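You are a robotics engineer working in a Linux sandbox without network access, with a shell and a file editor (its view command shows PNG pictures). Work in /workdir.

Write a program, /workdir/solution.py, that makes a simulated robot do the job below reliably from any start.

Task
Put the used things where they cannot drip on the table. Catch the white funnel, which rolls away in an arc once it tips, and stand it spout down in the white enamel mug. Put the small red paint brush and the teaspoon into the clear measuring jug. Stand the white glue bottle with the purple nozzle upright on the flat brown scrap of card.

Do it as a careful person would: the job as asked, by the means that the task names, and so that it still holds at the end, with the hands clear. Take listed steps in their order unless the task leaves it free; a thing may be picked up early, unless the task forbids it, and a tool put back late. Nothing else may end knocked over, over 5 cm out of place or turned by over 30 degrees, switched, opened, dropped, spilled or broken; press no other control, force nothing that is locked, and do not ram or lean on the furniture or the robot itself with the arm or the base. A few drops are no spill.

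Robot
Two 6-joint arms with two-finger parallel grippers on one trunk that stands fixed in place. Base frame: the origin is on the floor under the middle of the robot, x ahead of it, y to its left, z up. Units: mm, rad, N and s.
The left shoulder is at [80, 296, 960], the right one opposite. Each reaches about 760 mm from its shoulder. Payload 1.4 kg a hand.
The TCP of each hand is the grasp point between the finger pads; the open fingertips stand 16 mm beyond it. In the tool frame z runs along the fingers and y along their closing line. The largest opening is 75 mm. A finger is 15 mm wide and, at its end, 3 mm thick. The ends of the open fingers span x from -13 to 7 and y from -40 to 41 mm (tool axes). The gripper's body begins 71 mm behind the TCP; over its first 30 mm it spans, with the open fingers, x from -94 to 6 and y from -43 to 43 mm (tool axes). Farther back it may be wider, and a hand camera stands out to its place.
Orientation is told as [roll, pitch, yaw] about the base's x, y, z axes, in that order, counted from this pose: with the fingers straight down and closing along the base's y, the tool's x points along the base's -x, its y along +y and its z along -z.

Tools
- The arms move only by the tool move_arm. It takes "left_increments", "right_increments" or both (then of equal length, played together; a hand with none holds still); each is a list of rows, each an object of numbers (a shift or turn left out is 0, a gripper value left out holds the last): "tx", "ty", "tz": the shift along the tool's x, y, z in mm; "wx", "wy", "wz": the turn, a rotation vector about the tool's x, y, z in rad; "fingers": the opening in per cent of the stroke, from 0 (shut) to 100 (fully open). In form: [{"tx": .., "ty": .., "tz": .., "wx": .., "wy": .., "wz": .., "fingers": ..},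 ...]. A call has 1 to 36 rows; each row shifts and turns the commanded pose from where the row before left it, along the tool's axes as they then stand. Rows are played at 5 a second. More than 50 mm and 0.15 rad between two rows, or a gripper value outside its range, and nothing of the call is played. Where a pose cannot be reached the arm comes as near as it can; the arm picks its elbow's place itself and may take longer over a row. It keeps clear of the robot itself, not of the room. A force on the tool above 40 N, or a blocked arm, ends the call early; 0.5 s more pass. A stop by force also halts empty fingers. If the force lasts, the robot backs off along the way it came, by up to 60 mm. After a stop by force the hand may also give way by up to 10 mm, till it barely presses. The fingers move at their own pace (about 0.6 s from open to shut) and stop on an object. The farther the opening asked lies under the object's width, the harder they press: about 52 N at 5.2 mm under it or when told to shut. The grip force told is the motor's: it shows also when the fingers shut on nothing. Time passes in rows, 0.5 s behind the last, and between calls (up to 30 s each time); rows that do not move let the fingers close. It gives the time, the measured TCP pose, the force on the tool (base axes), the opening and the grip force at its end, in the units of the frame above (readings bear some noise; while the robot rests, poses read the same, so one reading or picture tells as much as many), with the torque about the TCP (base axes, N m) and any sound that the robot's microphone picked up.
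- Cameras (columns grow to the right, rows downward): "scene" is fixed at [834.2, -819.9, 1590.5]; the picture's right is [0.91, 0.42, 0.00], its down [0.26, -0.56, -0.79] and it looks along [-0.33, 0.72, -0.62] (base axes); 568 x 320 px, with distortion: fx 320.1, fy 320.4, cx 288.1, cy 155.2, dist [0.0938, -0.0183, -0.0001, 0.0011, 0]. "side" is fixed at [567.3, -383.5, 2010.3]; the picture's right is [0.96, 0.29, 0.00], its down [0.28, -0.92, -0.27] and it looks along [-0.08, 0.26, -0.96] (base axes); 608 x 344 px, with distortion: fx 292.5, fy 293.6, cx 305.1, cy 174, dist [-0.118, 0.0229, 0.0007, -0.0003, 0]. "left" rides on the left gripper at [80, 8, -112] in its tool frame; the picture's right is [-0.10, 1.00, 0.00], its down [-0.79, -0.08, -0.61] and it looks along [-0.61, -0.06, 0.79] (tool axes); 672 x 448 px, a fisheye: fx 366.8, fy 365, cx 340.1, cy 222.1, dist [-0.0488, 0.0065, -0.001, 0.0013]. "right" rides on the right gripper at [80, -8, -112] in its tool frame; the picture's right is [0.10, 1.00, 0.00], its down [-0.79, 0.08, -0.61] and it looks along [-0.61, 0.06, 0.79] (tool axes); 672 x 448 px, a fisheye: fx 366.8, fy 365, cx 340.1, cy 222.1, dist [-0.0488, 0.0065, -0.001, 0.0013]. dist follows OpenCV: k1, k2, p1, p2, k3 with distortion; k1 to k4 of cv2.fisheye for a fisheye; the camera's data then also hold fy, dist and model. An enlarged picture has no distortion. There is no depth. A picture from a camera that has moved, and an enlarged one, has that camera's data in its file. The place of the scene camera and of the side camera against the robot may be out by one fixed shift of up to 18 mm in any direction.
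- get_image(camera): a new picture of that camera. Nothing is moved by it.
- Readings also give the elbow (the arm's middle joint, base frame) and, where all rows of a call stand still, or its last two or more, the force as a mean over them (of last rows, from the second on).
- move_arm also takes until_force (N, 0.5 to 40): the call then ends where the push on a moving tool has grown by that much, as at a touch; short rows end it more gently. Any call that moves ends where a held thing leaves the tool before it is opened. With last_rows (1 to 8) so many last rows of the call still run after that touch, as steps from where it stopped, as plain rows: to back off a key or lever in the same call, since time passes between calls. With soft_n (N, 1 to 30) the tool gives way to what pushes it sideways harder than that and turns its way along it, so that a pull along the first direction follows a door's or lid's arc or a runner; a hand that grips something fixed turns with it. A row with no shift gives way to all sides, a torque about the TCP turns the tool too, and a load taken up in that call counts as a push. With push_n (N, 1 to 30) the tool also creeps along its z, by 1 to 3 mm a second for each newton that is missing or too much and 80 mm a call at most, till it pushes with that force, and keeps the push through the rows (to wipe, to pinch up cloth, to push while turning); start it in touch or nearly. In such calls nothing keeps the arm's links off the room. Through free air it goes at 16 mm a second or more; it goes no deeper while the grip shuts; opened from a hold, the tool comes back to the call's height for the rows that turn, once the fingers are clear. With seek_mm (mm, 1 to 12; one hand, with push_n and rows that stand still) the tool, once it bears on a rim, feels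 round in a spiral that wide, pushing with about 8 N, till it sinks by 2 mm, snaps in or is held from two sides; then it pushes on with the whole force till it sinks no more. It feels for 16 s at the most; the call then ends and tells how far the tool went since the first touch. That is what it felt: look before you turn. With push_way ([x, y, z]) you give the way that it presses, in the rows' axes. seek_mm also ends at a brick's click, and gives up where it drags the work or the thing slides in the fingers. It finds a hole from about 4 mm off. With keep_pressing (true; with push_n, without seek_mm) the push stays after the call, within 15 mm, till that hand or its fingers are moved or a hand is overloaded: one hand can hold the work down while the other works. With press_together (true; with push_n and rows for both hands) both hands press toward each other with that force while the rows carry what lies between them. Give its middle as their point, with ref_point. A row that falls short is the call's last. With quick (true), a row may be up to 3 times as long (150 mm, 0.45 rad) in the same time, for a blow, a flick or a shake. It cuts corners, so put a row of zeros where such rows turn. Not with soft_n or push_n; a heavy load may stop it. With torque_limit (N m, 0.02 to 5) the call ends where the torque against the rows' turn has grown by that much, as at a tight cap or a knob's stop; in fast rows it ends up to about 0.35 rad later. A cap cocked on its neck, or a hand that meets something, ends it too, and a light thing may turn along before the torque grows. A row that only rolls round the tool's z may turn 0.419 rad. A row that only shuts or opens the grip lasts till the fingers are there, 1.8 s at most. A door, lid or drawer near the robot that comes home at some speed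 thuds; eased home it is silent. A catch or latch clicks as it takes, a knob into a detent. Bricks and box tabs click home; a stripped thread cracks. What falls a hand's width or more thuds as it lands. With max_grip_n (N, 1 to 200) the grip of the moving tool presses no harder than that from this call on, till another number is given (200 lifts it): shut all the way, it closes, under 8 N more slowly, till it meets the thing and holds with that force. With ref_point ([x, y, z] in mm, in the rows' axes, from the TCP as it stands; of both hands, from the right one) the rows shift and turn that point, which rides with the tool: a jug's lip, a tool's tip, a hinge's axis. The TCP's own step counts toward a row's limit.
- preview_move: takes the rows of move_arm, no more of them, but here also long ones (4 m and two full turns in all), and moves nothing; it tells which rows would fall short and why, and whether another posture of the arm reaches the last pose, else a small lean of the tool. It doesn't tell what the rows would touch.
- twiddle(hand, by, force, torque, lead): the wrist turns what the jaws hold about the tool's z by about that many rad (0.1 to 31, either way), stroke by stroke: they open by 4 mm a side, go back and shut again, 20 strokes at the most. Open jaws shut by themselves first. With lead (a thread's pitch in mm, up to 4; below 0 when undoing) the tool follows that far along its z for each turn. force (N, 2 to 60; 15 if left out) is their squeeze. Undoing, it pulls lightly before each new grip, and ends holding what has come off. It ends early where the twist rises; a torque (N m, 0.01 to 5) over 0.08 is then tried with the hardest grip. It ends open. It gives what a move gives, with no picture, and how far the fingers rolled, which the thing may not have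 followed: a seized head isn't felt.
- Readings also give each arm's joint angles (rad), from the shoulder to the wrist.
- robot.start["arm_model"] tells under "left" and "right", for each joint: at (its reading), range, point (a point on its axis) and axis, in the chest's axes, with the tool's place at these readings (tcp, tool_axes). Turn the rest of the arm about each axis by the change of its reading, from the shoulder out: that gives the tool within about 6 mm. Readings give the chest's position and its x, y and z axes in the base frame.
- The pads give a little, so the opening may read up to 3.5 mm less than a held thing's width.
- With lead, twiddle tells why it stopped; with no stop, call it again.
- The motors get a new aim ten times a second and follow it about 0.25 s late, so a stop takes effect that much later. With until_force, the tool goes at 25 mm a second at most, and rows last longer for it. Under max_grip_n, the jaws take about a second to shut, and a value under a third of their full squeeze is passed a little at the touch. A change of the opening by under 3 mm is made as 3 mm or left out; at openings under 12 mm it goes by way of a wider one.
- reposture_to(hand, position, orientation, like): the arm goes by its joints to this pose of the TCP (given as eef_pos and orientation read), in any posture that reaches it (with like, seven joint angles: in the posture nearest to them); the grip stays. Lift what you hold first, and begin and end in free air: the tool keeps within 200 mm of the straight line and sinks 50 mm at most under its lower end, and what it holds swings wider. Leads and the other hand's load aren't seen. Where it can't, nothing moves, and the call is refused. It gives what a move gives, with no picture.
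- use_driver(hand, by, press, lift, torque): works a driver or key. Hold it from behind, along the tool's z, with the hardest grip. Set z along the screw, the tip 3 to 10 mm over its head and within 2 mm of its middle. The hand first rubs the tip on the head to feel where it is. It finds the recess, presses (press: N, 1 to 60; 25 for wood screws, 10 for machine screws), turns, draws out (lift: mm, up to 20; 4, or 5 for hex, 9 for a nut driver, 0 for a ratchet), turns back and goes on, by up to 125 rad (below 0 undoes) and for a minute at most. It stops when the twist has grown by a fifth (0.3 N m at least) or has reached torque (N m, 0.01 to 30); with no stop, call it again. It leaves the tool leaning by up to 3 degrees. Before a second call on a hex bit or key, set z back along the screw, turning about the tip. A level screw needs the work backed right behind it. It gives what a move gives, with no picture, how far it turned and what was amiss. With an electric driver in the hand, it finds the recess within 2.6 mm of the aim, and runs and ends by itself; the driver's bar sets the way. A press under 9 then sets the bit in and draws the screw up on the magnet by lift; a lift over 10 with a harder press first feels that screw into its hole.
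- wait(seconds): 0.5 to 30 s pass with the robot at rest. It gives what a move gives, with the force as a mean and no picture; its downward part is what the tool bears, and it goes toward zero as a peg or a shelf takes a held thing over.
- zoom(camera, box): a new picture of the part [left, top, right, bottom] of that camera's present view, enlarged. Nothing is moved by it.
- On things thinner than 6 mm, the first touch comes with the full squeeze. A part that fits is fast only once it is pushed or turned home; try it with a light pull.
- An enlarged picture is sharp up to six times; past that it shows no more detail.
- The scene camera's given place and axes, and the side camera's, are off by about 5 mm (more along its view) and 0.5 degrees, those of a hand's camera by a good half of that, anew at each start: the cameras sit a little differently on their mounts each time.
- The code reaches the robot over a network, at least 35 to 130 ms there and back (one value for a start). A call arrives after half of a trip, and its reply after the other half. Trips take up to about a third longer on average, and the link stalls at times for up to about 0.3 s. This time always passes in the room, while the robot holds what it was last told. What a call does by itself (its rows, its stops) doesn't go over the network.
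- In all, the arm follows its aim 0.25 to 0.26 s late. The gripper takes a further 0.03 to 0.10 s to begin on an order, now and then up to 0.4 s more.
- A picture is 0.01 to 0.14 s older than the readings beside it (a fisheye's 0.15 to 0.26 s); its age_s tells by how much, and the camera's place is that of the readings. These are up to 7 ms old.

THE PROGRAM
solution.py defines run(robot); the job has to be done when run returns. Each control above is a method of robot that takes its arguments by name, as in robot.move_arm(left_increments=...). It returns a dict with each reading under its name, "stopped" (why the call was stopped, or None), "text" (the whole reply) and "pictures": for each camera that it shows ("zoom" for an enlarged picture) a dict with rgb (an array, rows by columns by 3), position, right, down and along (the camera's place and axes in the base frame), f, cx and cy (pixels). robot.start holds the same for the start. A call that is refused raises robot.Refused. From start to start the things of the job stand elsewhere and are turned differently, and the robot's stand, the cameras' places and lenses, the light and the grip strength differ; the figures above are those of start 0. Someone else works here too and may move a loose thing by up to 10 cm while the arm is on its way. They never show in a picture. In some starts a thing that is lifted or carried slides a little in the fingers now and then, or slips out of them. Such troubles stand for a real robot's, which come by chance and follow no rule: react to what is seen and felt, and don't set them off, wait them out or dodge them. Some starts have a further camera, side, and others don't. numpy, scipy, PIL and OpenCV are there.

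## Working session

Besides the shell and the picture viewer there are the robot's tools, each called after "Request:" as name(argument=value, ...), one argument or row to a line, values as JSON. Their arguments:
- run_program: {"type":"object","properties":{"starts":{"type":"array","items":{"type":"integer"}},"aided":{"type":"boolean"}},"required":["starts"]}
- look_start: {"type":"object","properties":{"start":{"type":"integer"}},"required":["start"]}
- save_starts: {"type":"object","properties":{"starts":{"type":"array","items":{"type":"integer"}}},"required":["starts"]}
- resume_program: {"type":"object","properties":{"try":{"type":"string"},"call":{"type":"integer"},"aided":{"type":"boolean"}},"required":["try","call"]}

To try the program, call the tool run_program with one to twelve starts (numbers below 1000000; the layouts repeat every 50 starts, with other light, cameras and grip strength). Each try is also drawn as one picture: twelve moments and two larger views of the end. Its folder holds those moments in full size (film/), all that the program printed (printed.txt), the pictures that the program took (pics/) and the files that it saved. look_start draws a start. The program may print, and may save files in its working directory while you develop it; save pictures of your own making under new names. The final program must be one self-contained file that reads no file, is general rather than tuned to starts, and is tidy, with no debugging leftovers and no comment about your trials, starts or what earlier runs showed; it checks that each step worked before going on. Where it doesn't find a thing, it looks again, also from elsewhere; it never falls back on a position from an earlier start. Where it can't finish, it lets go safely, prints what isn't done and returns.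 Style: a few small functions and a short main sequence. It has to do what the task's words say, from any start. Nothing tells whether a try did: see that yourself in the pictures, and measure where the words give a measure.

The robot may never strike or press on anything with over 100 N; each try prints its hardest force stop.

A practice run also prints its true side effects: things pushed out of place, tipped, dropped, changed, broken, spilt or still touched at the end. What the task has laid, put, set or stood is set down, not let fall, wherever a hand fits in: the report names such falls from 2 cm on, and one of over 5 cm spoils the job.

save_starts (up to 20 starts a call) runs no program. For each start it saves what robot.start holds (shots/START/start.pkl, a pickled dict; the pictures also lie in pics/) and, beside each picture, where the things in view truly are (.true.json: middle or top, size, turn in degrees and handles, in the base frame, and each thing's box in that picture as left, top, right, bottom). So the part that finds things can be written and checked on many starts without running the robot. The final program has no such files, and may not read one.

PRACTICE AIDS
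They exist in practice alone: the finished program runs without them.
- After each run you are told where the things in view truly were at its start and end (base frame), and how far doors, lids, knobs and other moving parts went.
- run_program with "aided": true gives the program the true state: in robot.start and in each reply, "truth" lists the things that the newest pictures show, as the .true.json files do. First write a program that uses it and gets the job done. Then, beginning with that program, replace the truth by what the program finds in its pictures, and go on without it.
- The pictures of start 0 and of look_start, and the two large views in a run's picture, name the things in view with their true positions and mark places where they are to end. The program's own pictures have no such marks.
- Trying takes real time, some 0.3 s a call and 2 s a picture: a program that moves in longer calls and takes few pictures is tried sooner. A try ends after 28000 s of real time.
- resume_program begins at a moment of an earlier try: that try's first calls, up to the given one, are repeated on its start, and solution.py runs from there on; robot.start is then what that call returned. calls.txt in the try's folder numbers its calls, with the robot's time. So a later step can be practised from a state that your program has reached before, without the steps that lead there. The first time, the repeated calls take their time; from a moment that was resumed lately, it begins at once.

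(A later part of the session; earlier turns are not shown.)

View /tmp/a.png

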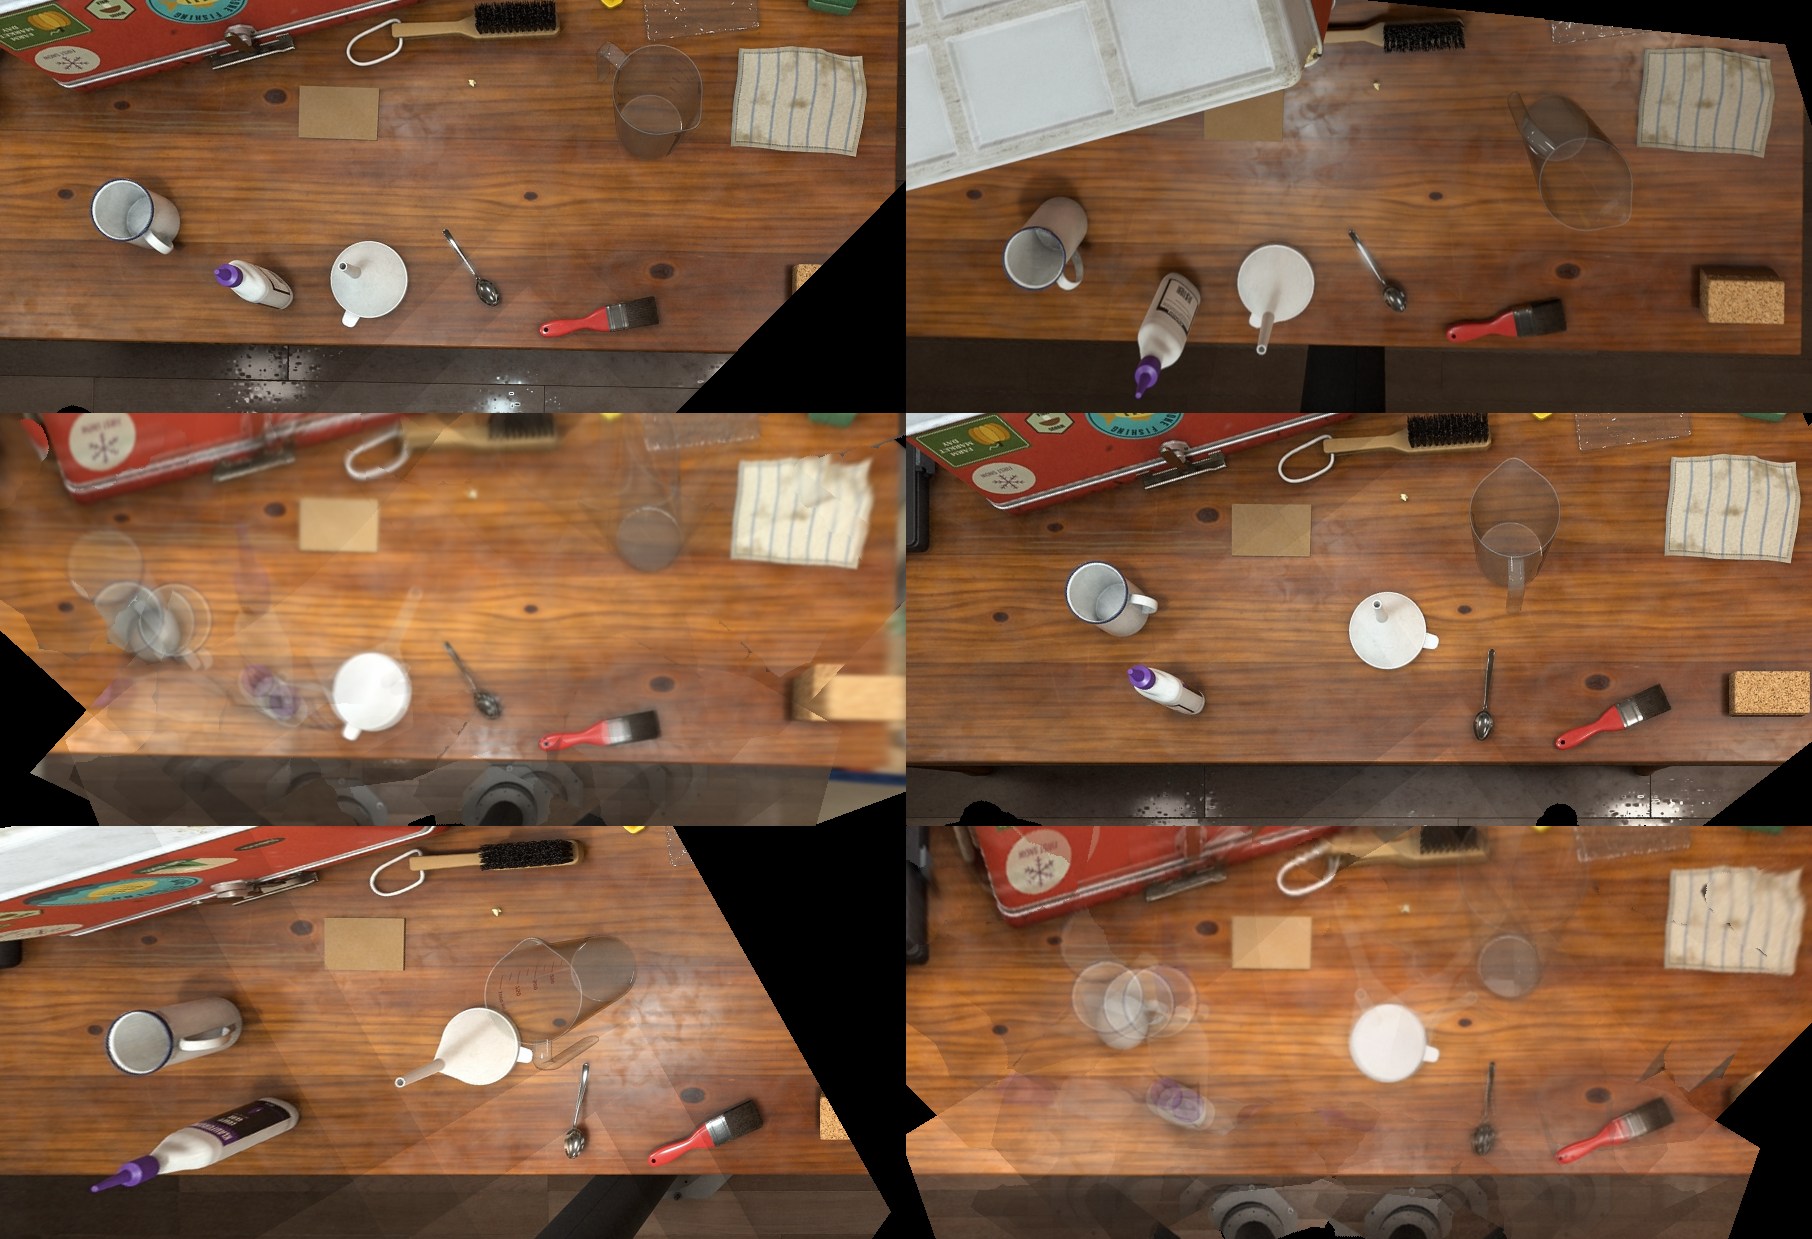

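```bash
cd /workdir && echo == 29; grep -A200 "DELIVER spoon" runs/017_start29/log.txt | grep -v "route\|CHOOSE\|CARRY\|own view\|locate \(jug\|card\|bottle\)\|DELIVER\|PICK_UP\|LET_GO\|fingers r 32" | sed -n '1,84p' | cut -c10-165
```

```text
== 29
   look 18 deliver update 14 l [-3.0 4.1 7.2] r [-2.0 1.3 0.9]
    locate spoon 0.59  moved 0.0 err [-5.1 -6.9 -0.6] true tilt 0 yaw -144.0 low 0
  plan spoon left by_handle 50 -9.90 tool z [0.6 0.2 -0.7] [0.2 -0.7 -0.7] down [407 -36.7 888] [0.5 -0.9 0.0]
  plan spoon right by_handle 50 25.86 tool z [0.3 0.2 -0.9] [0.1 0.3 -0.9] down [484 -397 888] [0.1 1.0 0.0]
 TAKE ('right', 'by_handle', None)
   look 19 take sight 4 l [-1.9 5.3 6.8] r [5.2 -5.5 -1.5]
    locate spoon 0.58  moved 2.6 err [-4.4 -4.4 -0.6] true tilt 0 yaw -144.0 low 0
     reach r [0.8 -0.9 -1.4] gap 1.9 bias [0.1 0.7 0.4 -0.8 -0.3 0.2]
   look 20 take sight 4 l [-2.0 4.8 6.6] r [5.8 -8.0 -1.2]
    locate spoon 0.64  moved 1.2 err [-4.1 -5.6 -0.6] true tilt 0 yaw -144.0 low 0
     reach r [0.2 -0.1 1.6] gap 1.6 bias [0.1 0.3 -0.3 0.0 -0.6 -0.1]
     reach r [0.1 0.5 -1.9] gap 2.0 bias [0.1 1.0 -0.1 -0.4 -0.6 -0.2]
     fingers r 0 7.00
     reach r [-3.7 0.2 3.7] gap 5.2 bias [0.2 1.2 -1.6 1.5 -0.6 0.3]
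   look 21 deliver pick_up 4 l [-3.0 4.9 8.1] r [5.3 -7.7 -1.4]
    hold spoon w 7.00 m 0.70 0.70 change [-0.5 1.5 -0.6] [-0.0 0.3 -0.0] err [-4.2 -5.4 1.0] true tilt 1 yaw -144.0 low 44 est tilt 90
  plan spoon right by_handle 50 31.49 tool z [0.3 0.2 -0.9] [0.2 0.3 -0.9] down [437 -513 888] [0.3 0.9 0.0]
     reach r [0.6 -0.2 1.9] gap 2.0 bias [-0.1 -1.3 0.6 -0.4 0.4 -0.3]
   look 22 carry check_way 4 l [-4.5 5.6 10.0] r [4.7 -0.8 1.7]
    hold spoon w 6.70 m 0.69 0.68 change [1.1 -0.3 -0.8] [0.2 0.5 0.2] err [-11.7 -5.5 0.9] true tilt 1 yaw -109.0 low 48 est tilt 90
 SET_DOWN ('right', 'by_handle', None)
     reach r [1.3 -0.9 -0.7] gap 1.8 bias [-0.2 -0.8 0.0 -0.2 0.5 -0.3]
     reach r [0.4 0.0 -2.0] gap 2.1 bias [-0.1 -0.4 -0.2 -0.1 0.3 -0.2]
   look 23 set_down check_way 4 l [-3.5 5.8 9.9] r [5.4 -0.6 1.8]
    hold spoon w 6.70 m 0.64 0.64 change [-0.1 0.0 -0.5] [0.1 -0.1 -0.2] err [-11.1 -5.7 1.8] true tilt 2 yaw -109.0 low 19 est tilt 90
   look 24 deliver update 14 l [-4.1 5.8 10.1] r [-1.1 1.9 0.4]
    locate spoon 0.61  moved 0.7 err [-11.5 -6.3 0.4] true tilt 0 yaw -109.0 low 0
  plan spoon right by_handle jug 6.61 tool z [-0.0 -0.3 -0.9] [0.9 0.2 -0.3] down [712 -352 903] [0.0 0.0 1.0]
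 TAKE ('right', 'by_handle', 'jug')
   look 25 take sight 4 l [-4.5 6.4 11.0] r [5.1 -0.9 0.4]
    locate spoon 0.58  moved 0.1 err [-11.5 -6.3 0.4] true tilt 0 yaw -109.0 low 0
     reach r [0.1 -0.2 3.0] gap 3.0 bias [-0.3 -1.1 0.4 -0.4 -0.4 -0.1]
   look 26 take sight 4 l [-3.3 6.0 9.3] r [6.1 0.3 0.2]
    locate spoon 0.60  moved 0.5 err [-11.5 -5.8 0.4] true tilt 0 yaw -109.0 low 0
     reach r [0.2 0.7 -1.5] gap 1.7 bias [-0.0 0.1 -0.4 0.1 -0.1 -0.1]
     reach r [-0.1 -0.3 -2.1] gap 2.1 bias [-0.2 1.0 -0.4 0.2 0.1 -0.0]
     fingers r 0 0.00
 !! TROUBLE in take : the fingers missed the spoon
   look 27 deliver update 14 l [-4.4 5.6 10.3] r [-1.0 2.0 0.2]
    locate spoon 0.61  moved 4.3 err [-11.8 -6.4 0.4] true tilt 0 yaw -114.0 low 0
  plan spoon right by_handle jug 10.75 tool z [-0.0 -0.2 -1.0] [0.8 -0.3 -0.5] down [680 -323 900] [0.3 -0.1 1.0]
 TAKE ('right', 'by_handle', 'jug')
   look 28 take sight 4 l [-3.8 5.2 9.7] r [4.3 -0.9 0.9]
    locate spoon 0.63  moved 0.1 err [-11.7 -6.5 0.4] true tilt 0 yaw -114.0 low 0
     reach r [0.9 -0.3 2.8] gap 2.9 bias [-0.1 -1.0 -0.0 -0.1 -0.2 -0.1]
   look 29 take sight 4 l [-2.9 5.3 9.2] r [5.6 0.1 0.4]
    locate spoon 0.64  moved 0.1 err [-11.8 -6.5 0.4] true tilt 0 yaw -114.0 low 0
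     reach r [-0.1 0.4 0.4] gap 0.5 bias [-0.2 -0.7 -0.0 0.1 0.0 0.0]
     reach r [0.4 1.7 -1.9] gap 2.6 bias [0.0 -0.1 -0.1 -0.1 0.0 -0.0]
     fingers r 0 0.00
 !! TROUBLE in take : the fingers missed the spoon
   look 30 deliver update 14 l [-1.9 5.3 8.6] r [-0.8 1.8 0.2]
    locate spoon 0.61  moved 0.2 err [-11.9 -6.7 0.4] true tilt 0 yaw -114.0 low 0
  plan spoon right by_handle jug -3.22 tool z [-0.0 -0.2 -1.0] [0.6 -0.8 -0.1] down [707 -371 906] [0.0 0.0 1.0]
 TAKE ('right', 'by_handle', 'jug')
   look 31 take sight 4 l [-1.1 4.9 7.4] r [4.2 -0.6 1.1]
    locate spoon 0.64  moved 0.0 err [-11.9 -6.7 0.4] true tilt 0 yaw -114.0 low 0
     reach r [-1.3 -1.4 1.4] gap 2.4 bias [0.2 0.1 0.3 -0.4 -0.7 -0.0]
   look 32 take sight 4 l [-1.5 4.7 6.8] r [5.2 -0.3 0.8]
    locate spoon 0.65  moved 0.8 err [-11.2 -6.5 0.4] true tilt 0 yaw -114.0 low 0
     reach r [-0.7 0.4 -0.6] gap 1.0 bias [-0.2 -0.6 -0.4 0.3 0.1 0.4]
     reach r [0.3 0.1 -2.0] gap 2.0 bias [-0.0 -0.1 -0.2 -0.1 0.0 0.5]
     fingers r 0 7.80
     reach r [-1.2 0.0 -1.8] gap 2.2 bias [-0.0 -0.9 -0.3 0.2 -0.0 0.3]
   look 33 deliver pick_up 4 l [-1.4 4.7 6.1] r [5.6 0.2 0.4]
    hold spoon w 7.80 m 0.67 0.68 change [0.8 0.8 0.0] [-0.0 -0.1 -0.0] err [-12.1 -6.0 -0.2] true tilt 2 yaw -113.0 low 50 est tilt 90
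  plan spoon right by_handle jug 24.66 tool z [0.0 -0.2 -1.0] [0.9 -0.0 -0.5] down [686 -348 899] [0.3 0.0 0.9]
    SOUND heard thud
 !! TROUBLE in send : the right arm stopped: stopped in row 20 (right hand): the held thing left the tool; the commanded pose is now the measured one
     fingers r 0 0.00
   look 34 free_hands in_place 14 l [-1.4 6.2 5.8] r [-0.8 1.6 -0.2]
 IN_PLACE spoon False best 0.46 err [-14.1 -6.7 -1.6] true tilt 176 yaw -154.0 low -3 est tilt 90
   look 35 deliver update 14 l [0.2 2.5 5.9] r [-1.4 1.6 0.4]
    locate spoon 0.51  moved 3.3 err [-10.9 -5.8 -1.6] true tilt 176 yaw -154.0 low -3
  plan spoon right by_handle 50 -7.16 tool z [0.7 0.1 -0.7] [-0.1 0.7 -0.7] down [486 -208 888] [-0.4 0.9 0.0]
 TAKE ('right', 'by_handle', None)
   look 36 take sight 4 l [-0.9 2.4 5.8] r [0.4 -0.7 0.4]
    locate spoon 0.59  moved 1.7 err [-12.6 -6.1 -1.6] true tilt 176 yaw -154.0 low -3
     reach r [-0.2 2.7 -0.3] gap 2.7 bias [0.0 0.8 -0.9 0.5 0.2 -0.3]
   look 37 take sight 4 l [1.0 2.8 3.6] r [-0.9 0.3 0.4]
    locate spoon 0.59  moved 2.8 err [-15.5 -4.5 -1.6] true tilt 176 yaw -154.0 low -3
     reach r [-1.5 0.3 -1.3] gap 2.0 bias [-0.0 1.0 -1.1 1.1 0.5 -0.7]
     reach r [0.5 1.0 -3.1] gap 3.3 bias [0.2 2.0 -1.6 0.8 0.4 -0.1]
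     fingers r 0 6.40
```

```bash
cd /workdir && echo == 10; grep -A260 "DELIVER spoon" runs/017_start10/log.txt | grep  "plan spoon\|fingers r 0\|TROUBLE\|reach\|locate spoon" | sed -n '1,75p' | cut -c10-150
```

```text
== 10
    locate spoon 0.59  moved 0.5 err [-2.9 3.9 -0.6] true tilt 0 yaw -171.0 low 0
  plan spoon left by_handle 50 -15.99 tool z [0.7 -0.2 -0.7] [0.1 -0.7 -0.7] down [394 -20.8 888] [0.5 -0.9 0.0]
  plan spoon right by_handle 50 26.83 tool z [0.2 0.0 -1.0] [0.1 0.2 -1.0] down [440 -516 888] [0.3 0.9 0.0]
    locate spoon 0.68  moved 0.7 err [-2.2 4.0 -0.6] true tilt 0 yaw -171.0 low 0
     reach r [1.8 -0.4 -2.6] gap 3.2 bias [-0.1 1.7 -1.6 0.6 -0.2 -0.5]
    locate spoon 0.64 first 0.13 false 0.13 moved 94.4 err [-1.3 7.2 -0.6] true tilt 0 yaw -171.0 low 0
 !! TROUBLE in take : the spoon has moved
    locate spoon 0.59  moved 2.8 err [-1.7 4.9 -0.6] true tilt 0 yaw -171.0 low 0
  plan spoon left by_handle 50 -13.60 tool z [0.7 0.0 -0.7] [0.7 -0.1 -0.7] down [360 -80.3 888] [1.0 0.0 0.0]
  plan spoon right by_handle 50 25.48 tool z [0.5 0.0 -0.9] [-0.0 0.5 -0.9] down [495 -322 888] [-0.1 1.0 0.0]
    locate spoon 0.59  moved 1.2 err [-0.6 5.2 -0.6] true tilt 0 yaw -171.0 low 0
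     reach r [0.1 -2.7 -1.1] gap 2.9 bias [-0.4 0.7 -0.4 -0.4 0.2 -0.5]
    locate spoon 0.56  moved 1.6 err [1.0 4.9 -0.6] true tilt 0 yaw -171.0 low 0
     reach r [-0.6 0.3 0.4] gap 0.8 bias [-0.3 1.6 -1.4 0.8 0.4 -0.4]
     reach r [1.3 0.4 0.6] gap 1.4 bias [-0.4 1.4 -1.3 0.4 0.5 -0.1]
     fingers r 0 6.60
     reach r [-0.1 0.4 -1.6] gap 1.6 bias [-0.0 -1.0 -0.3 0.0 -0.1 0.2]
  plan spoon right by_handle 50 31.99 tool z [0.5 0.0 -0.9] [-0.1 0.5 -0.9] down [494 -257 888] [-0.3 1.0 0.0]
     reach r [2.9 1.2 2.1] gap 3.8 bias [-0.4 -0.4 -1.0 0.5 0.4 -0.4]
     reach r [0.5 -0.5 -2.8] gap 2.9 bias [-0.4 1.4 -1.2 0.5 0.1 -0.4]
     reach r [-0.4 0.1 -1.6] gap 1.6 bias [-0.3 1.2 -0.5 -0.1 -0.1 -0.4]
    locate spoon 0.59  moved 1.3 err [1.4 1.7 0.4] true tilt 5 yaw -77.0 low -1
  plan spoon right by_handle jug 8.45 tool z [0.1 -0.1 -1.0] [0.6 -0.7 -0.3] down [707 -350 907] [0.1 -0.1 1.0]
    locate spoon 0.67  moved 1.8 err [2.7 0.6 0.4] true tilt 5 yaw -77.0 low -1
     reach r [-0.6 0.6 1.6] gap 1.8 bias [-0.4 1.1 -0.5 -0.0 -0.4 -0.4]
    locate spoon 0.69  moved 0.9 err [2.2 1.4 0.4] true tilt 5 yaw -77.0 low -1
     reach r [0.0 1.7 3.8] gap 4.2 bias [-0.2 0.2 -0.4 -0.1 -0.2 -0.4]
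     reach r [0.0 -0.7 1.3] gap 1.4 bias [-0.4 -0.3 0.1 -0.4 -0.1 -0.5]
     fingers r 0 0.00
 !! TROUBLE in take : the fingers missed the spoon
    locate spoon 0.61  moved 1.0 err [1.8 -0.5 0.4] true tilt 5 yaw -78.0 low -1
  plan spoon right by_handle jug 8.85 tool z [0.1 -0.1 -1.0] [0.9 -0.3 -0.4] down [709 -340 907] [0.2 -0.1 1.0]
    locate spoon 0.66  moved 0.8 err [1.6 0.2 0.4] true tilt 5 yaw -78.0 low -1
     reach r [1.1 0.5 3.2] gap 3.4 bias [-0.5 1.0 -0.7 0.1 -0.3 -0.6]
    locate spoon 0.68  moved 0.8 err [2.2 -0.3 0.4] true tilt 5 yaw -78.0 low -1
     reach r [0.1 0.5 1.7] gap 1.7 bias [-0.2 0.8 -0.9 0.0 -0.0 -0.3]
     reach r [-0.7 -0.9 -0.0] gap 1.2 bias [-0.4 0.7 0.1 -0.4 0.0 -0.2]
     fingers r 0 0.00
 !! TROUBLE in take : the fingers missed the spoon
    locate spoon 0.61  moved 0.7 err [2.2 0.2 0.4] true tilt 5 yaw -79.0 low -1
  plan spoon right by_handle jug -5.92 tool z [0.1 -0.2 -1.0] [0.7 -0.6 -0.2] down [712 -335 911] [0.0 0.0 1.0]
    locate spoon 0.66  moved 0.8 err [2.0 1.0 0.4] true tilt 5 yaw -79.0 low -1
     reach r [1.0 -2.7 -0.5] gap 2.9 bias [-0.4 0.9 -0.4 -0.1 -0.5 -0.7]
    locate spoon 0.69  moved 0.4 err [2.3 0.8 0.4] true tilt 5 yaw -79.0 low -1
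     reach r [0.1 -0.0 0.3] gap 0.6 bias [-0.4 1.0 -0.6 0.0 -0.5 -0.4]
     reach r [0.2 1.3 1.8] gap 2.2 bias [-0.4 0.4 0.4 -0.8 -0.5 -0.3]
     fingers r 0 1.00
 !! TROUBLE in take : the fingers missed the spoon
    locate spoon 0.61  moved 15.0 err [2.4 0.9 0.4] true tilt 18 yaw -86.0 low -4
  plan spoon right by_handle jug 9.41 tool z [0.1 -0.1 -1.0] [0.9 -0.3 -0.4] down [688 -331 907] [0.3 -0.1 0.9]
    locate spoon 0.67  moved 3.6 err [1.9 4.4 0.4] true tilt 18 yaw -86.0 low -4
     reach r [-0.5 -1.5 -2.4] gap 2.9 bias [-0.3 0.6 0.1 -0.4 -0.0 -0.0]
    locate spoon 0.68  moved 2.1 err [1.5 2.4 0.4] true tilt 18 yaw -86.0 low -4
     reach r [0.3 -0.6 -1.2] gap 1.4 bias [-0.4 1.1 -0.4 -0.0 -0.0 0.0]
     reach r [0.7 0.9 1.6] gap 2.0 bias [-0.4 0.8 -0.4 -0.2 0.1 -0.1]
     fingers r 0 0.00
 !! TROUBLE in take : the fingers missed the spoon
    locate spoon 0.63  moved 4.7 err [1.9 0.4 0.4] true tilt 0 yaw -89.0 low 0
  plan spoon right by_handle jug -0.90 tool z [0.1 -0.1 -1.0] [1.0 0.2 0.0] down [675 -340 899] [-0.2 0.5 0.8]
    locate spoon 0.68  moved 4.4 err [2.1 4.8 0.4] true tilt 0 yaw -89.0 low 0
     reach r [-0.1 -1.2 -2.1] gap 2.5 bias [-0.2 1.1 -0.6 0.1 -0.2 -0.5]
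    locate spoon 0.70  moved 2.4 err [1.7 2.5 0.4] true tilt 0 yaw -89.0 low 0
     reach r [0.4 -1.2 -0.5] gap 1.4 bias [-0.4 1.1 -0.6 0.1 0.2 -0.2]
     reach r [-0.9 0.1 -1.5] gap 1.8 bias [-0.4 1.0 -0.2 -0.2 0.3 -0.1]
     fingers r 0 0.00
 !! TROUBLE in take : the fingers missed the spoon
    locate spoon 0.63  moved 1.8 err [2.0 0.8 0.4] true tilt 0 yaw -89.0 low 0
  plan spoon right by_handle jug -1.73 tool z [0.1 -0.0 -1.0] [0.9 0.3 -0.3] down [685 -331 916] [0.2 0.0 1.0]
    locate spoon 0.69  moved 0.7 err [2.4 1.2 0.4] true tilt 0 yaw -89.0 low 0
     reach r [-0.3 -1.6 -0.8] gap 1.8 bias [-0.2 0.6 0.3 -0.6 0.1 -0.8]
    locate spoon 0.72  moved 0.8 err [2.0 1.9 0.4] true tilt 0 yaw -89.0 low 0
     reach r [0.8 -0.2 -0.4] gap 1.4 bias [-0.5 1.3 -0.8 0.2 0.5 -0.3]
     reach r [0.5 0.3 1.9] gap 2.0 bias [-0.5 0.9 -0.7 -0.0 0.5 -0.1]
     fingers r 0 7.80
     reach r [-0.6 -0.9 -0.7] gap 1.3 bias [0.0 -0.8 -0.6 0.2 0.0 0.1]
```

```bash
cd /workdir; wc -l src/*.py dev/hooks.py; cat build.sh; cat src/a_base.py src/b_views.py
```

```text
  162 src/a_base.py
  211 src/b_views.py
   88 src/c_shapes.py
  178 src/c_sight.py
  145 src/d_motion.py
  184 src/e_cell.py
  183 src/g_plans.py
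  218 src/h_skills.py
   83 dev/hooks.py
 1452 total
#!/bin/sh
cd /workdir; if [ "$1" = final ]; then cat src/*.py > solution.py; else cat src/*.py dev/hooks.py > solution.py; fi; python -m py_compile solution.py && rm -rf __pycache__
"""Funnel into the mug, brush and teaspoon into the jug, glue bottle onto the card.

The wood grain of the table serves as a map on which the cameras and the arms'
joint offsets are calibrated. Things are found by matching their shapes in all
views, and every grip, path and release is planned clear of what was seen.
Poses are 4 x 4 matrices in the base frame; lengths are mm, angles rad.
"""
from collections import namedtuple
from itertools import product

import cv2
import numpy as np
from scipy.ndimage import gaussian_filter1d, minimum_filter1d
from scipy.optimize import least_squares
from scipy.spatial import cKDTree
from scipy.spatial.transform import Rotation

TABLE = 880.0
AREA = (280, 900, -720, 640)  # x and y limits of the part of the table that is mapped
SIDE = {"left": 1, "right": -1}
RNG = np.random.default_rng(0)


class Trouble(Exception):
    """A step did not go as planned."""


# ---------------------------------------------------------------- poses

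def vec(*parts):
    return np.stack(np.broadcast_arrays(*parts), -1).astype(float)


def norm(v):
    return np.linalg.norm(v, axis=-1)


def shift(x=0.0, y=0.0, z=0.0):
    p = vec(x, y, z)
    pose = np.tile(np.eye(4), p.shape[:-1] + (1, 1))
    pose[..., :3, 3] = p
    return pose


def turn(axis, angle):
    i, j = {"x": (1, 2), "y": (2, 0), "z": (0, 1)}[axis]
    pose = shift(np.zeros(np.shape(angle)))
    pose[..., i, i] = pose[..., j, j] = np.cos(angle)
    pose[..., j, i], pose[..., i, j] = np.sin(angle), -np.sin(angle)
    return pose


def inv(pose):
    return np.linalg.inv(pose)


def apply(pose, points):
    return points @ np.swapaxes(pose[..., :3, :3], -1, -2) + pose[..., None, :3, 3]


def from_six(six):
    """Pose from a shift and a rotation vector."""
    six = np.asarray(six, float)
    pose = shift(six[..., 0], six[..., 1], six[..., 2])
    pose[..., :3, :3] = Rotation.from_rotvec(six[..., 3:].reshape(-1, 3)).as_matrix().reshape(six.shape[:-1] + (3, 3))
    return pose


def to_six(pose):
    return np.concatenate([pose[..., :3, 3], Rotation.from_matrix(pose[..., :3, :3]).as_rotvec()], -1)


def gap(a, b):
    """How far apart two poses are: mm, with a turn counted at 100 mm from the axis."""
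    six = to_six(inv(a) @ b)
    return max(norm(six[:3]), 100 * norm(six[3:]))


def on_table(x, y, yaw=0.0):
    return shift(x, y, TABLE) @ turn("z", yaw)


def lattice(xs, ys, zs, pitch):
    axes = [np.linspace(lo, hi, int((hi - lo) / pitch) + 1) for lo, hi in (xs, ys, zs)]
    return vec(*np.meshgrid(*axes)).reshape(-1, 3)


def evolve(merit, x, sigma, rounds, brood=240, keep=20, shrink=0.72):
    """The row of greatest merit, and that merit, found by mutating the best rows of x."""
    score = merit(x)
    for _ in range(rounds):
        best = np.argsort(-score)[:keep]
        young = x[RNG.choice(best, brood)] + RNG.normal(size=(brood, x.shape[1])) * sigma
        x, score, sigma = np.vstack([x[best], young]), np.r_[score[best], merit(young)], sigma * shrink
    return x[score.argmax()], score.max()


# ---------------------------------------------------------------- kinematics

DOWN = turn("y", np.pi)
UPPER_ARM, FOREARM, CRANK = 264.0, 252.2, 0.2402
JOINT_LOW = np.array([-2.0, -1.53, CRANK + 0.1, -1.53, -1.53, -2.05])
JOINT_HIGH = np.array([2.0, 2.05, 3.05, 1.53, 1.53, 2.05])


def links(hand, q):
    """Frames of shoulder, elbow, forearm end, wrist and tool."""
    q = np.moveaxis(q, -1, 0)
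    shoulder = shift(60, 300 * SIDE[hand], 960) @ turn("z", q[0]) @ shift(20) @ turn("y", q[1])
    elbow = shoulder @ shift(z=UPPER_ARM) @ turn("y", q[2] - CRANK)
    forearm = elbow @ shift(z=FOREARM) @ turn("y", q[3] + CRANK)
    wrist = forearm @ shift(z=74) @ turn("x", -q[4])
    return shoulder, elbow, forearm, wrist, wrist @ turn("z", q[5]) @ shift(44, 0, 166.5)


def forward(hand, q):
    return links(hand, q)[-1]


def inverse(hand, tool):
    """Joint angles for tool poses; out of reach, the elbow comes out overstretched."""
    x, y, z = np.moveaxis((tool @ shift(-44, 0, -166.5))[..., :3, 3] - [60, 300 * SIDE[hand], 960], -1, 0)
    yaw = np.arctan2(y, x)
    local = turn("z", -yaw) @ tool
    pitch = (np.arctan2(local[..., 0, 2], local[..., 2, 2]) + 1.2) % (2 * np.pi) - 1.2
    r, z = np.hypot(x, y) - 20 - 74 * np.sin(pitch), z - 74 * np.cos(pitch)
    stretch = (r * r + z * z - UPPER_ARM ** 2 - FOREARM ** 2) / (2 * UPPER_ARM * FOREARM)
    bend = np.arccos(np.clip(stretch, -1, 1)) - np.maximum(stretch - 1, 0)
    lean = np.arctan2(r, z) - np.arctan2(FOREARM * np.sin(bend), UPPER_ARM + FOREARM * np.cos(bend))
    return vec(yaw, lean, bend + CRANK, pitch - lean - bend - CRANK,
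               np.arcsin(np.clip(local[..., 1, 2], -1, 1)), np.arctan2(local[..., 1, 0], local[..., 1, 1]))


def joint_room(q):
    return np.minimum(q - JOINT_LOW, JOINT_HIGH - q).min(-1)


def read_pose(reply, hand):
    pose = shift(*reply[hand + "_eef_pos"])
    pose[:3, :3] = Rotation.from_euler("xyz", reply[hand + "_orientation"]).as_matrix()
    return pose @ DOWN


def hand_balls(opening):
    """The gripper and its camera as balls (x, y, z, radius) in the tool frame."""
    rows = [(12, 4, (3, -5)), (1, 5, (2, -8, -18)), (-13, 7, (1, -16, -32)), (-28, 9, (0, -20, -38, -55)),
            (-44, 11, (-2, -24, -44, -64, -84)), (-60, 14, (-3, -30, -57, -84))]
    fingers = [(x, side * (opening / 2 + r - 1.5), z, r) for z, r, xs in rows for x in xs for side in (-1, 1)]
    body = [(x, y, z, 19) for x in (-12, -44, -76) for y in (-26, 0, 26) for z in (-72, -90)]
    camera = [(x, 0, -120, 9) for x in (5, 20, 35, 50, 65)] + [(86, 0, -120, 23)]
    return np.array(fingers + body + camera + [(-44, 0, -115, 35)], float)


def arm_balls(hand, q, opening):
    """Centres and radii of balls that cover an arm, the hand's first."""
    parts = [[(0, 0, z, 50) for z in (0, 90, 180)],
             [(0, 0, 0, 55)] + [(x, 0, z, 44) for x, z in ((-45, 60), (-32, 125), (-16, 190))],
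             [(0, 0, 0, 48), (-15, 0, 40, 42)], [(0, 0, 5, 40), (-50, 0, 0, 38)], hand_balls(opening)]
    parts, frames = [np.array(p, float) for p in parts[::-1]], links(hand, q)[::-1]
    return (np.concatenate([apply(f, p[:, :3]) for f, p in zip(frames, parts)], -2),
            np.concatenate([p[:, 3] for p in parts]))


# ---------------------------------------------------------------- views

CELL = 1.5  # mm per pixel of a plan, which is a picture of a level plane: rows along x, columns along y
PLAN_SIZE = (int((AREA[3] - AREA[2]) / CELL), int((AREA[1] - AREA[0]) / CELL))
FAR = 3000.0
LINEAR = ((np.arange(256) / 255) ** 2.2).astype(np.float32)


def plan_to_base(z):
    return np.array([[0, CELL, AREA[0]], [CELL, 0, AREA[2]], [0, 0, z], [0, 0, 1]])


def cells_to_points(rows, columns, z):
    return vec(AREA[0] + rows * CELL, AREA[2] + columns * CELL, z)


def sample(image, u, v):
    return cv2.remap(image, u.astype(np.float32), v.astype(np.float32), cv2.INTER_LINEAR)


def blur(image, sigma):
    return cv2.GaussianBlur(image, (0, 0), sigma)


def disc(size):
    return cv2.getStructuringElement(cv2.MORPH_ELLIPSE, (int(size) | 1, int(size) | 1))


def picture_pose(picture):
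    pose = shift(*picture["position"])
    pose[:3, :3] = Rotation.from_matrix(np.array([picture[k] for k in ("right", "down", "along")]).T).as_matrix()
    return pose


def lens_matrix(picture):
    return np.array([[picture["f"], 0, picture["cx"]], [0, picture.get("fy", picture["f"]), picture["cy"]], [0, 0, 1]])


class View:
    """An undistorted picture, its camera's pose, and for each pixel how far the sight is clear."""

    def __init__(self, picture, camera, pose):
        self.camera, self.pose, self.cues = camera, pose, {}
        self.rgb, self.lens = picture["rgb"], lens_matrix(picture)
        self.clear = np.full(self.rgb.shape[:2], FAR, np.float32)
        if picture.get("model") == "fisheye":
            flat = np.array([[360.0, 0, 490], [0, 360, 310], [0, 0, 1]])
            maps = cv2.fisheye.initUndistortRectifyMap(self.lens, np.array(picture["dist"], float), np.eye(3),
                                                       flat, (980, 580), cv2.CV_32FC1)
            self.rgb = cv2.remap(self.rgb, *maps, cv2.INTER_LINEAR, borderMode=cv2.BORDER_REPLICATE)
            self.clear, self.lens = cv2.remap(self.clear, *maps, cv2.INTER_NEAREST), flat

    def matrix(self):
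        return self.lens @ inv(self.pose)[:3]

    def project(self, points):
        """Pixels and depths of points."""
        matrix = self.matrix()
        p = points @ matrix[:, :3].T + matrix[:, 3]
        return p[..., :2] / np.maximum(p[..., 2:], 1.0), p[..., 2]

    def hide(self, centres, radii):
        """Mask out what a set of balls covers."""
        pixels, depths = self.project(centres[:, None] + radii[:, None, None] * BALL)
        cover = np.full_like(self.clear, FAR)
        for k in np.argsort(-depths.min(1)):
            if depths[k].min() > 10 and abs(pixels[k]).max() < 1e4:
                cv2.fillConvexPoly(cover, cv2.convexHull(pixels[k].astype(np.int32)), depths[k].min())
        self.clear = np.minimum(self.clear, cover)

    def shows(self, points):
        pixels, depth = self.project(points)
        return (((pixels > 0) & (pixels < self.clear.shape[::-1])).all(1) & (depth > 30)).any()

    def cue(self, function):
        if function not in self.cues:
            self.cues[function] = function(self).astype(np.float32)
        return self.cues[function]

    def plan(self, image, z=TABLE):
        """The image as it would lie in the plane at height z."""
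        return cv2.warpPerspective(image, self.matrix() @ plan_to_base(z), PLAN_SIZE,
                                   flags=cv2.INTER_LINEAR | cv2.WARP_INVERSE_MAP)

    def weight(self, z=TABLE):
        """How well each cell of that plane is seen: 0 where hidden or seen too flat."""
        x, y, height = self.pose[:3, 3] - [AREA[0], AREA[2], z]
        dx = np.arange(PLAN_SIZE[1], dtype=np.float32)[:, None] * CELL - np.float32(x)
        dy = np.arange(PLAN_SIZE[0], dtype=np.float32) * CELL - np.float32(y)
        steep = height / np.sqrt(dx * dx + dy * dy + height * height)
        ahead = dx * self.pose[0, 2] + dy * self.pose[1, 2] > height * self.pose[2, 2]
        return (np.clip(3 * steep - 1.1, 0, 1) * ahead * (self.plan(self.clear, z) > 0.99 * FAR)).astype(np.float32)


def spiral(count):
    """Points spread evenly over the unit sphere."""
    z, angle = np.linspace(-1, 1, count), np.arange(count) * 2.39996
    return vec(np.sqrt(1 - z * z) * np.cos(angle), np.sqrt(1 - z * z) * np.sin(angle), z)


BALL = spiral(48)


# ---------------------------------------------------------------- calibration on the wood grain

def wood(view):
    r, g, b = np.moveaxis(view.rgb.astype(np.float32), -1, 0)
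    return (r > 45) & (r < 252) & (r - b > 0.17 * r) & (g > 0.42 * r) & (g < 0.88 * r) & (g > 1.06 * b)


def warmth(view):
    """Log of red minus blue, which glare leaves unchanged."""
    return np.log(np.maximum(LINEAR[view.rgb[..., 0]] - LINEAR[view.rgb[..., 2]], 0.004))


def band(image, seen, fine, coarse):
    """The detail of an image between two scales, from where it is seen alone."""
    sharp, soft = (blur(image * seen, sigma) / (blur(seen, sigma) + 1e-4) for sigma in (fine, coarse))
    return sharp - soft


def grain(view):
    """Coarse and fine grain of the bare table as a plan, and where it is seen."""
    seen = cv2.erode((view.plan(view.cue(wood)) > 0.9) * (view.weight() > 0.1).astype(np.float32), disc(3))
    tone, cover = view.plan(view.cue(warmth)), blur(seen, 16) + 1e-4
    bands = [band(tone, seen, *scales) for scales in ((3.3, 13), (1, 4.6))]
    return np.array([np.clip(b / np.sqrt(blur(b * b * seen, 16) / cover + 1e-4), -3, 3) * seen for b in bands]), seen


def grain_map(views):
    """The mean grain of several views, and where any of them sees it."""
    bands, seen = zip(*map(grain, views))
    return sum(bands) / np.maximum(sum(seen), 1), sum(seen) > 0


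def table_hits(pose, rays):
    rays = rays @ np.swapaxes(pose[..., :3, :3], -1, -2)
    return pose[..., None, :3, 3] + rays * ((TABLE - pose[..., 2, 3])[..., None] / rays[..., 2])[..., None]


def register(views, chart, doubt, tries=0):
    """Move the pose that the views share, about as far as doubt (mm, rad) allows, till their grain fits the chart."""
    view, (bands, seen) = views[0], grain_map(views)
    rows, columns = np.nonzero(seen)
    if len(rows) < 4000:
        return False
    rays = apply(inv(view.pose), cells_to_points(rows, columns, TABLE))
    odds = np.maximum(norm(rays), 250) ** -2.0
    pick = RNG.choice(len(rows), 3000, p=odds / odds.sum())
    rays, values, sigma = rays[pick], bands[:, rows[pick], columns[pick]], np.repeat(doubt, 3)

    def lookup(x, layer, count):
        hits = table_hits(view.pose @ from_six(x), rays[:count])
        return sample(chart[layer], (hits[..., 1] - AREA[2]) / CELL, (hits[..., 0] - AREA[0]) / CELL)

    def likeness(x, layer, count):
        found, own = lookup(x, layer, count), values[layer, :count]
        return found @ own / np.sqrt((own @ own) * ((found * found).sum(-1) + 0.1 * count))

    def polish(x, count):
        for layer in (0,) * 6 + (1,) * 8:
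            step = np.repeat([0.7, 0.7 / np.median(norm(rays))], 3) * (2 - layer)
            found = lookup(np.vstack([x, x + np.diag(step), x - np.diag(step)]), layer, count)
            slope, error = (found[1:7] - found[7:]) / (2 * step[:, None]), values[layer, :count] - found[0]
            trust = slope * (found[0] != 0) / (1 + error ** 2) * (60 / count)
            x = x + 1.4 * np.linalg.solve(trust @ slope.T + np.diag(sigma ** -2), trust @ error - x / sigma ** 2)
        return x

    starts = np.vstack([np.zeros(6), RNG.normal(size=(tries, 6)) * sigma])
    starts = np.array([polish(x, 1000) for x in starts[np.argsort(-likeness(starts, 0, 800))[:5]]])
    x = polish(starts[likeness(starts, 1, 3000).argmax()], 3000)
    if likeness(x[None], 1, 3000)[0] < 0.3 or abs(x / sigma).max() > 4:
        return False
    pose = view.pose @ from_six(x)
    for view in views:
        view.pose = pose
    return True


def recharted(pose, old, new):
    """A pose found on a chart drawn from camera pose old, if that camera really stands at new."""
    marks = vec(pose[0, 3] + np.array([0, 100, 0]), pose[1, 3] + np.array([0, 0, 100]), TABLE)
    a, b, c = table_hits(new, apply(inv(old), marks))[:, :2] @ [1, 1j]
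    change = ((b - a) - 1j * (c - a)) / 200
    return (shift(a.real, a.imag, TABLE + (pose[2, 3] - TABLE) * abs(change)) @ turn("z", np.angle(change))
            @ shift(*-pose[:3, 3]) @ pose)


def calibrate(arms, views, chart_camera, chart_doubt):
    """Fit joint offsets, camera mounts and the chart camera's pose to registered hand views."""
    sigma = np.array([0.012, 0.017, 0.022, 0.045, 0.045, 0.045, 3, 3, 3, 0.005, 0.005, 0.005] * 2
                     + list(np.repeat(chart_doubt, 3)))

    def unpack(x):
        x = x * sigma
        for arm, part in zip(arms.values(), (x[:12], x[12:24])):
            arm.offset, arm.mount = part[:6], arm.given_mount @ from_six(part[6:])
        return chart_camera @ from_six(x[24:])

    def misfit(x):
        camera, rows = unpack(x), []
        for view in views:
            arm = arms[view.camera]
            seen = recharted(view.pose, chart_camera, camera) @ inv(arm.mount)
            rows.append(to_six(inv(forward(arm.hand, view.joints + arm.offset)) @ seen) / np.repeat([1.6, 0.005], 3))
        rows = np.ravel(rows)
        return np.r_[rows / (1 + rows ** 2 / 6) ** 0.25, x]

    return unpack(least_squares(misfit, np.zeros(len(sigma)), xtol=1e-3, ftol=1e-4).x)
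```

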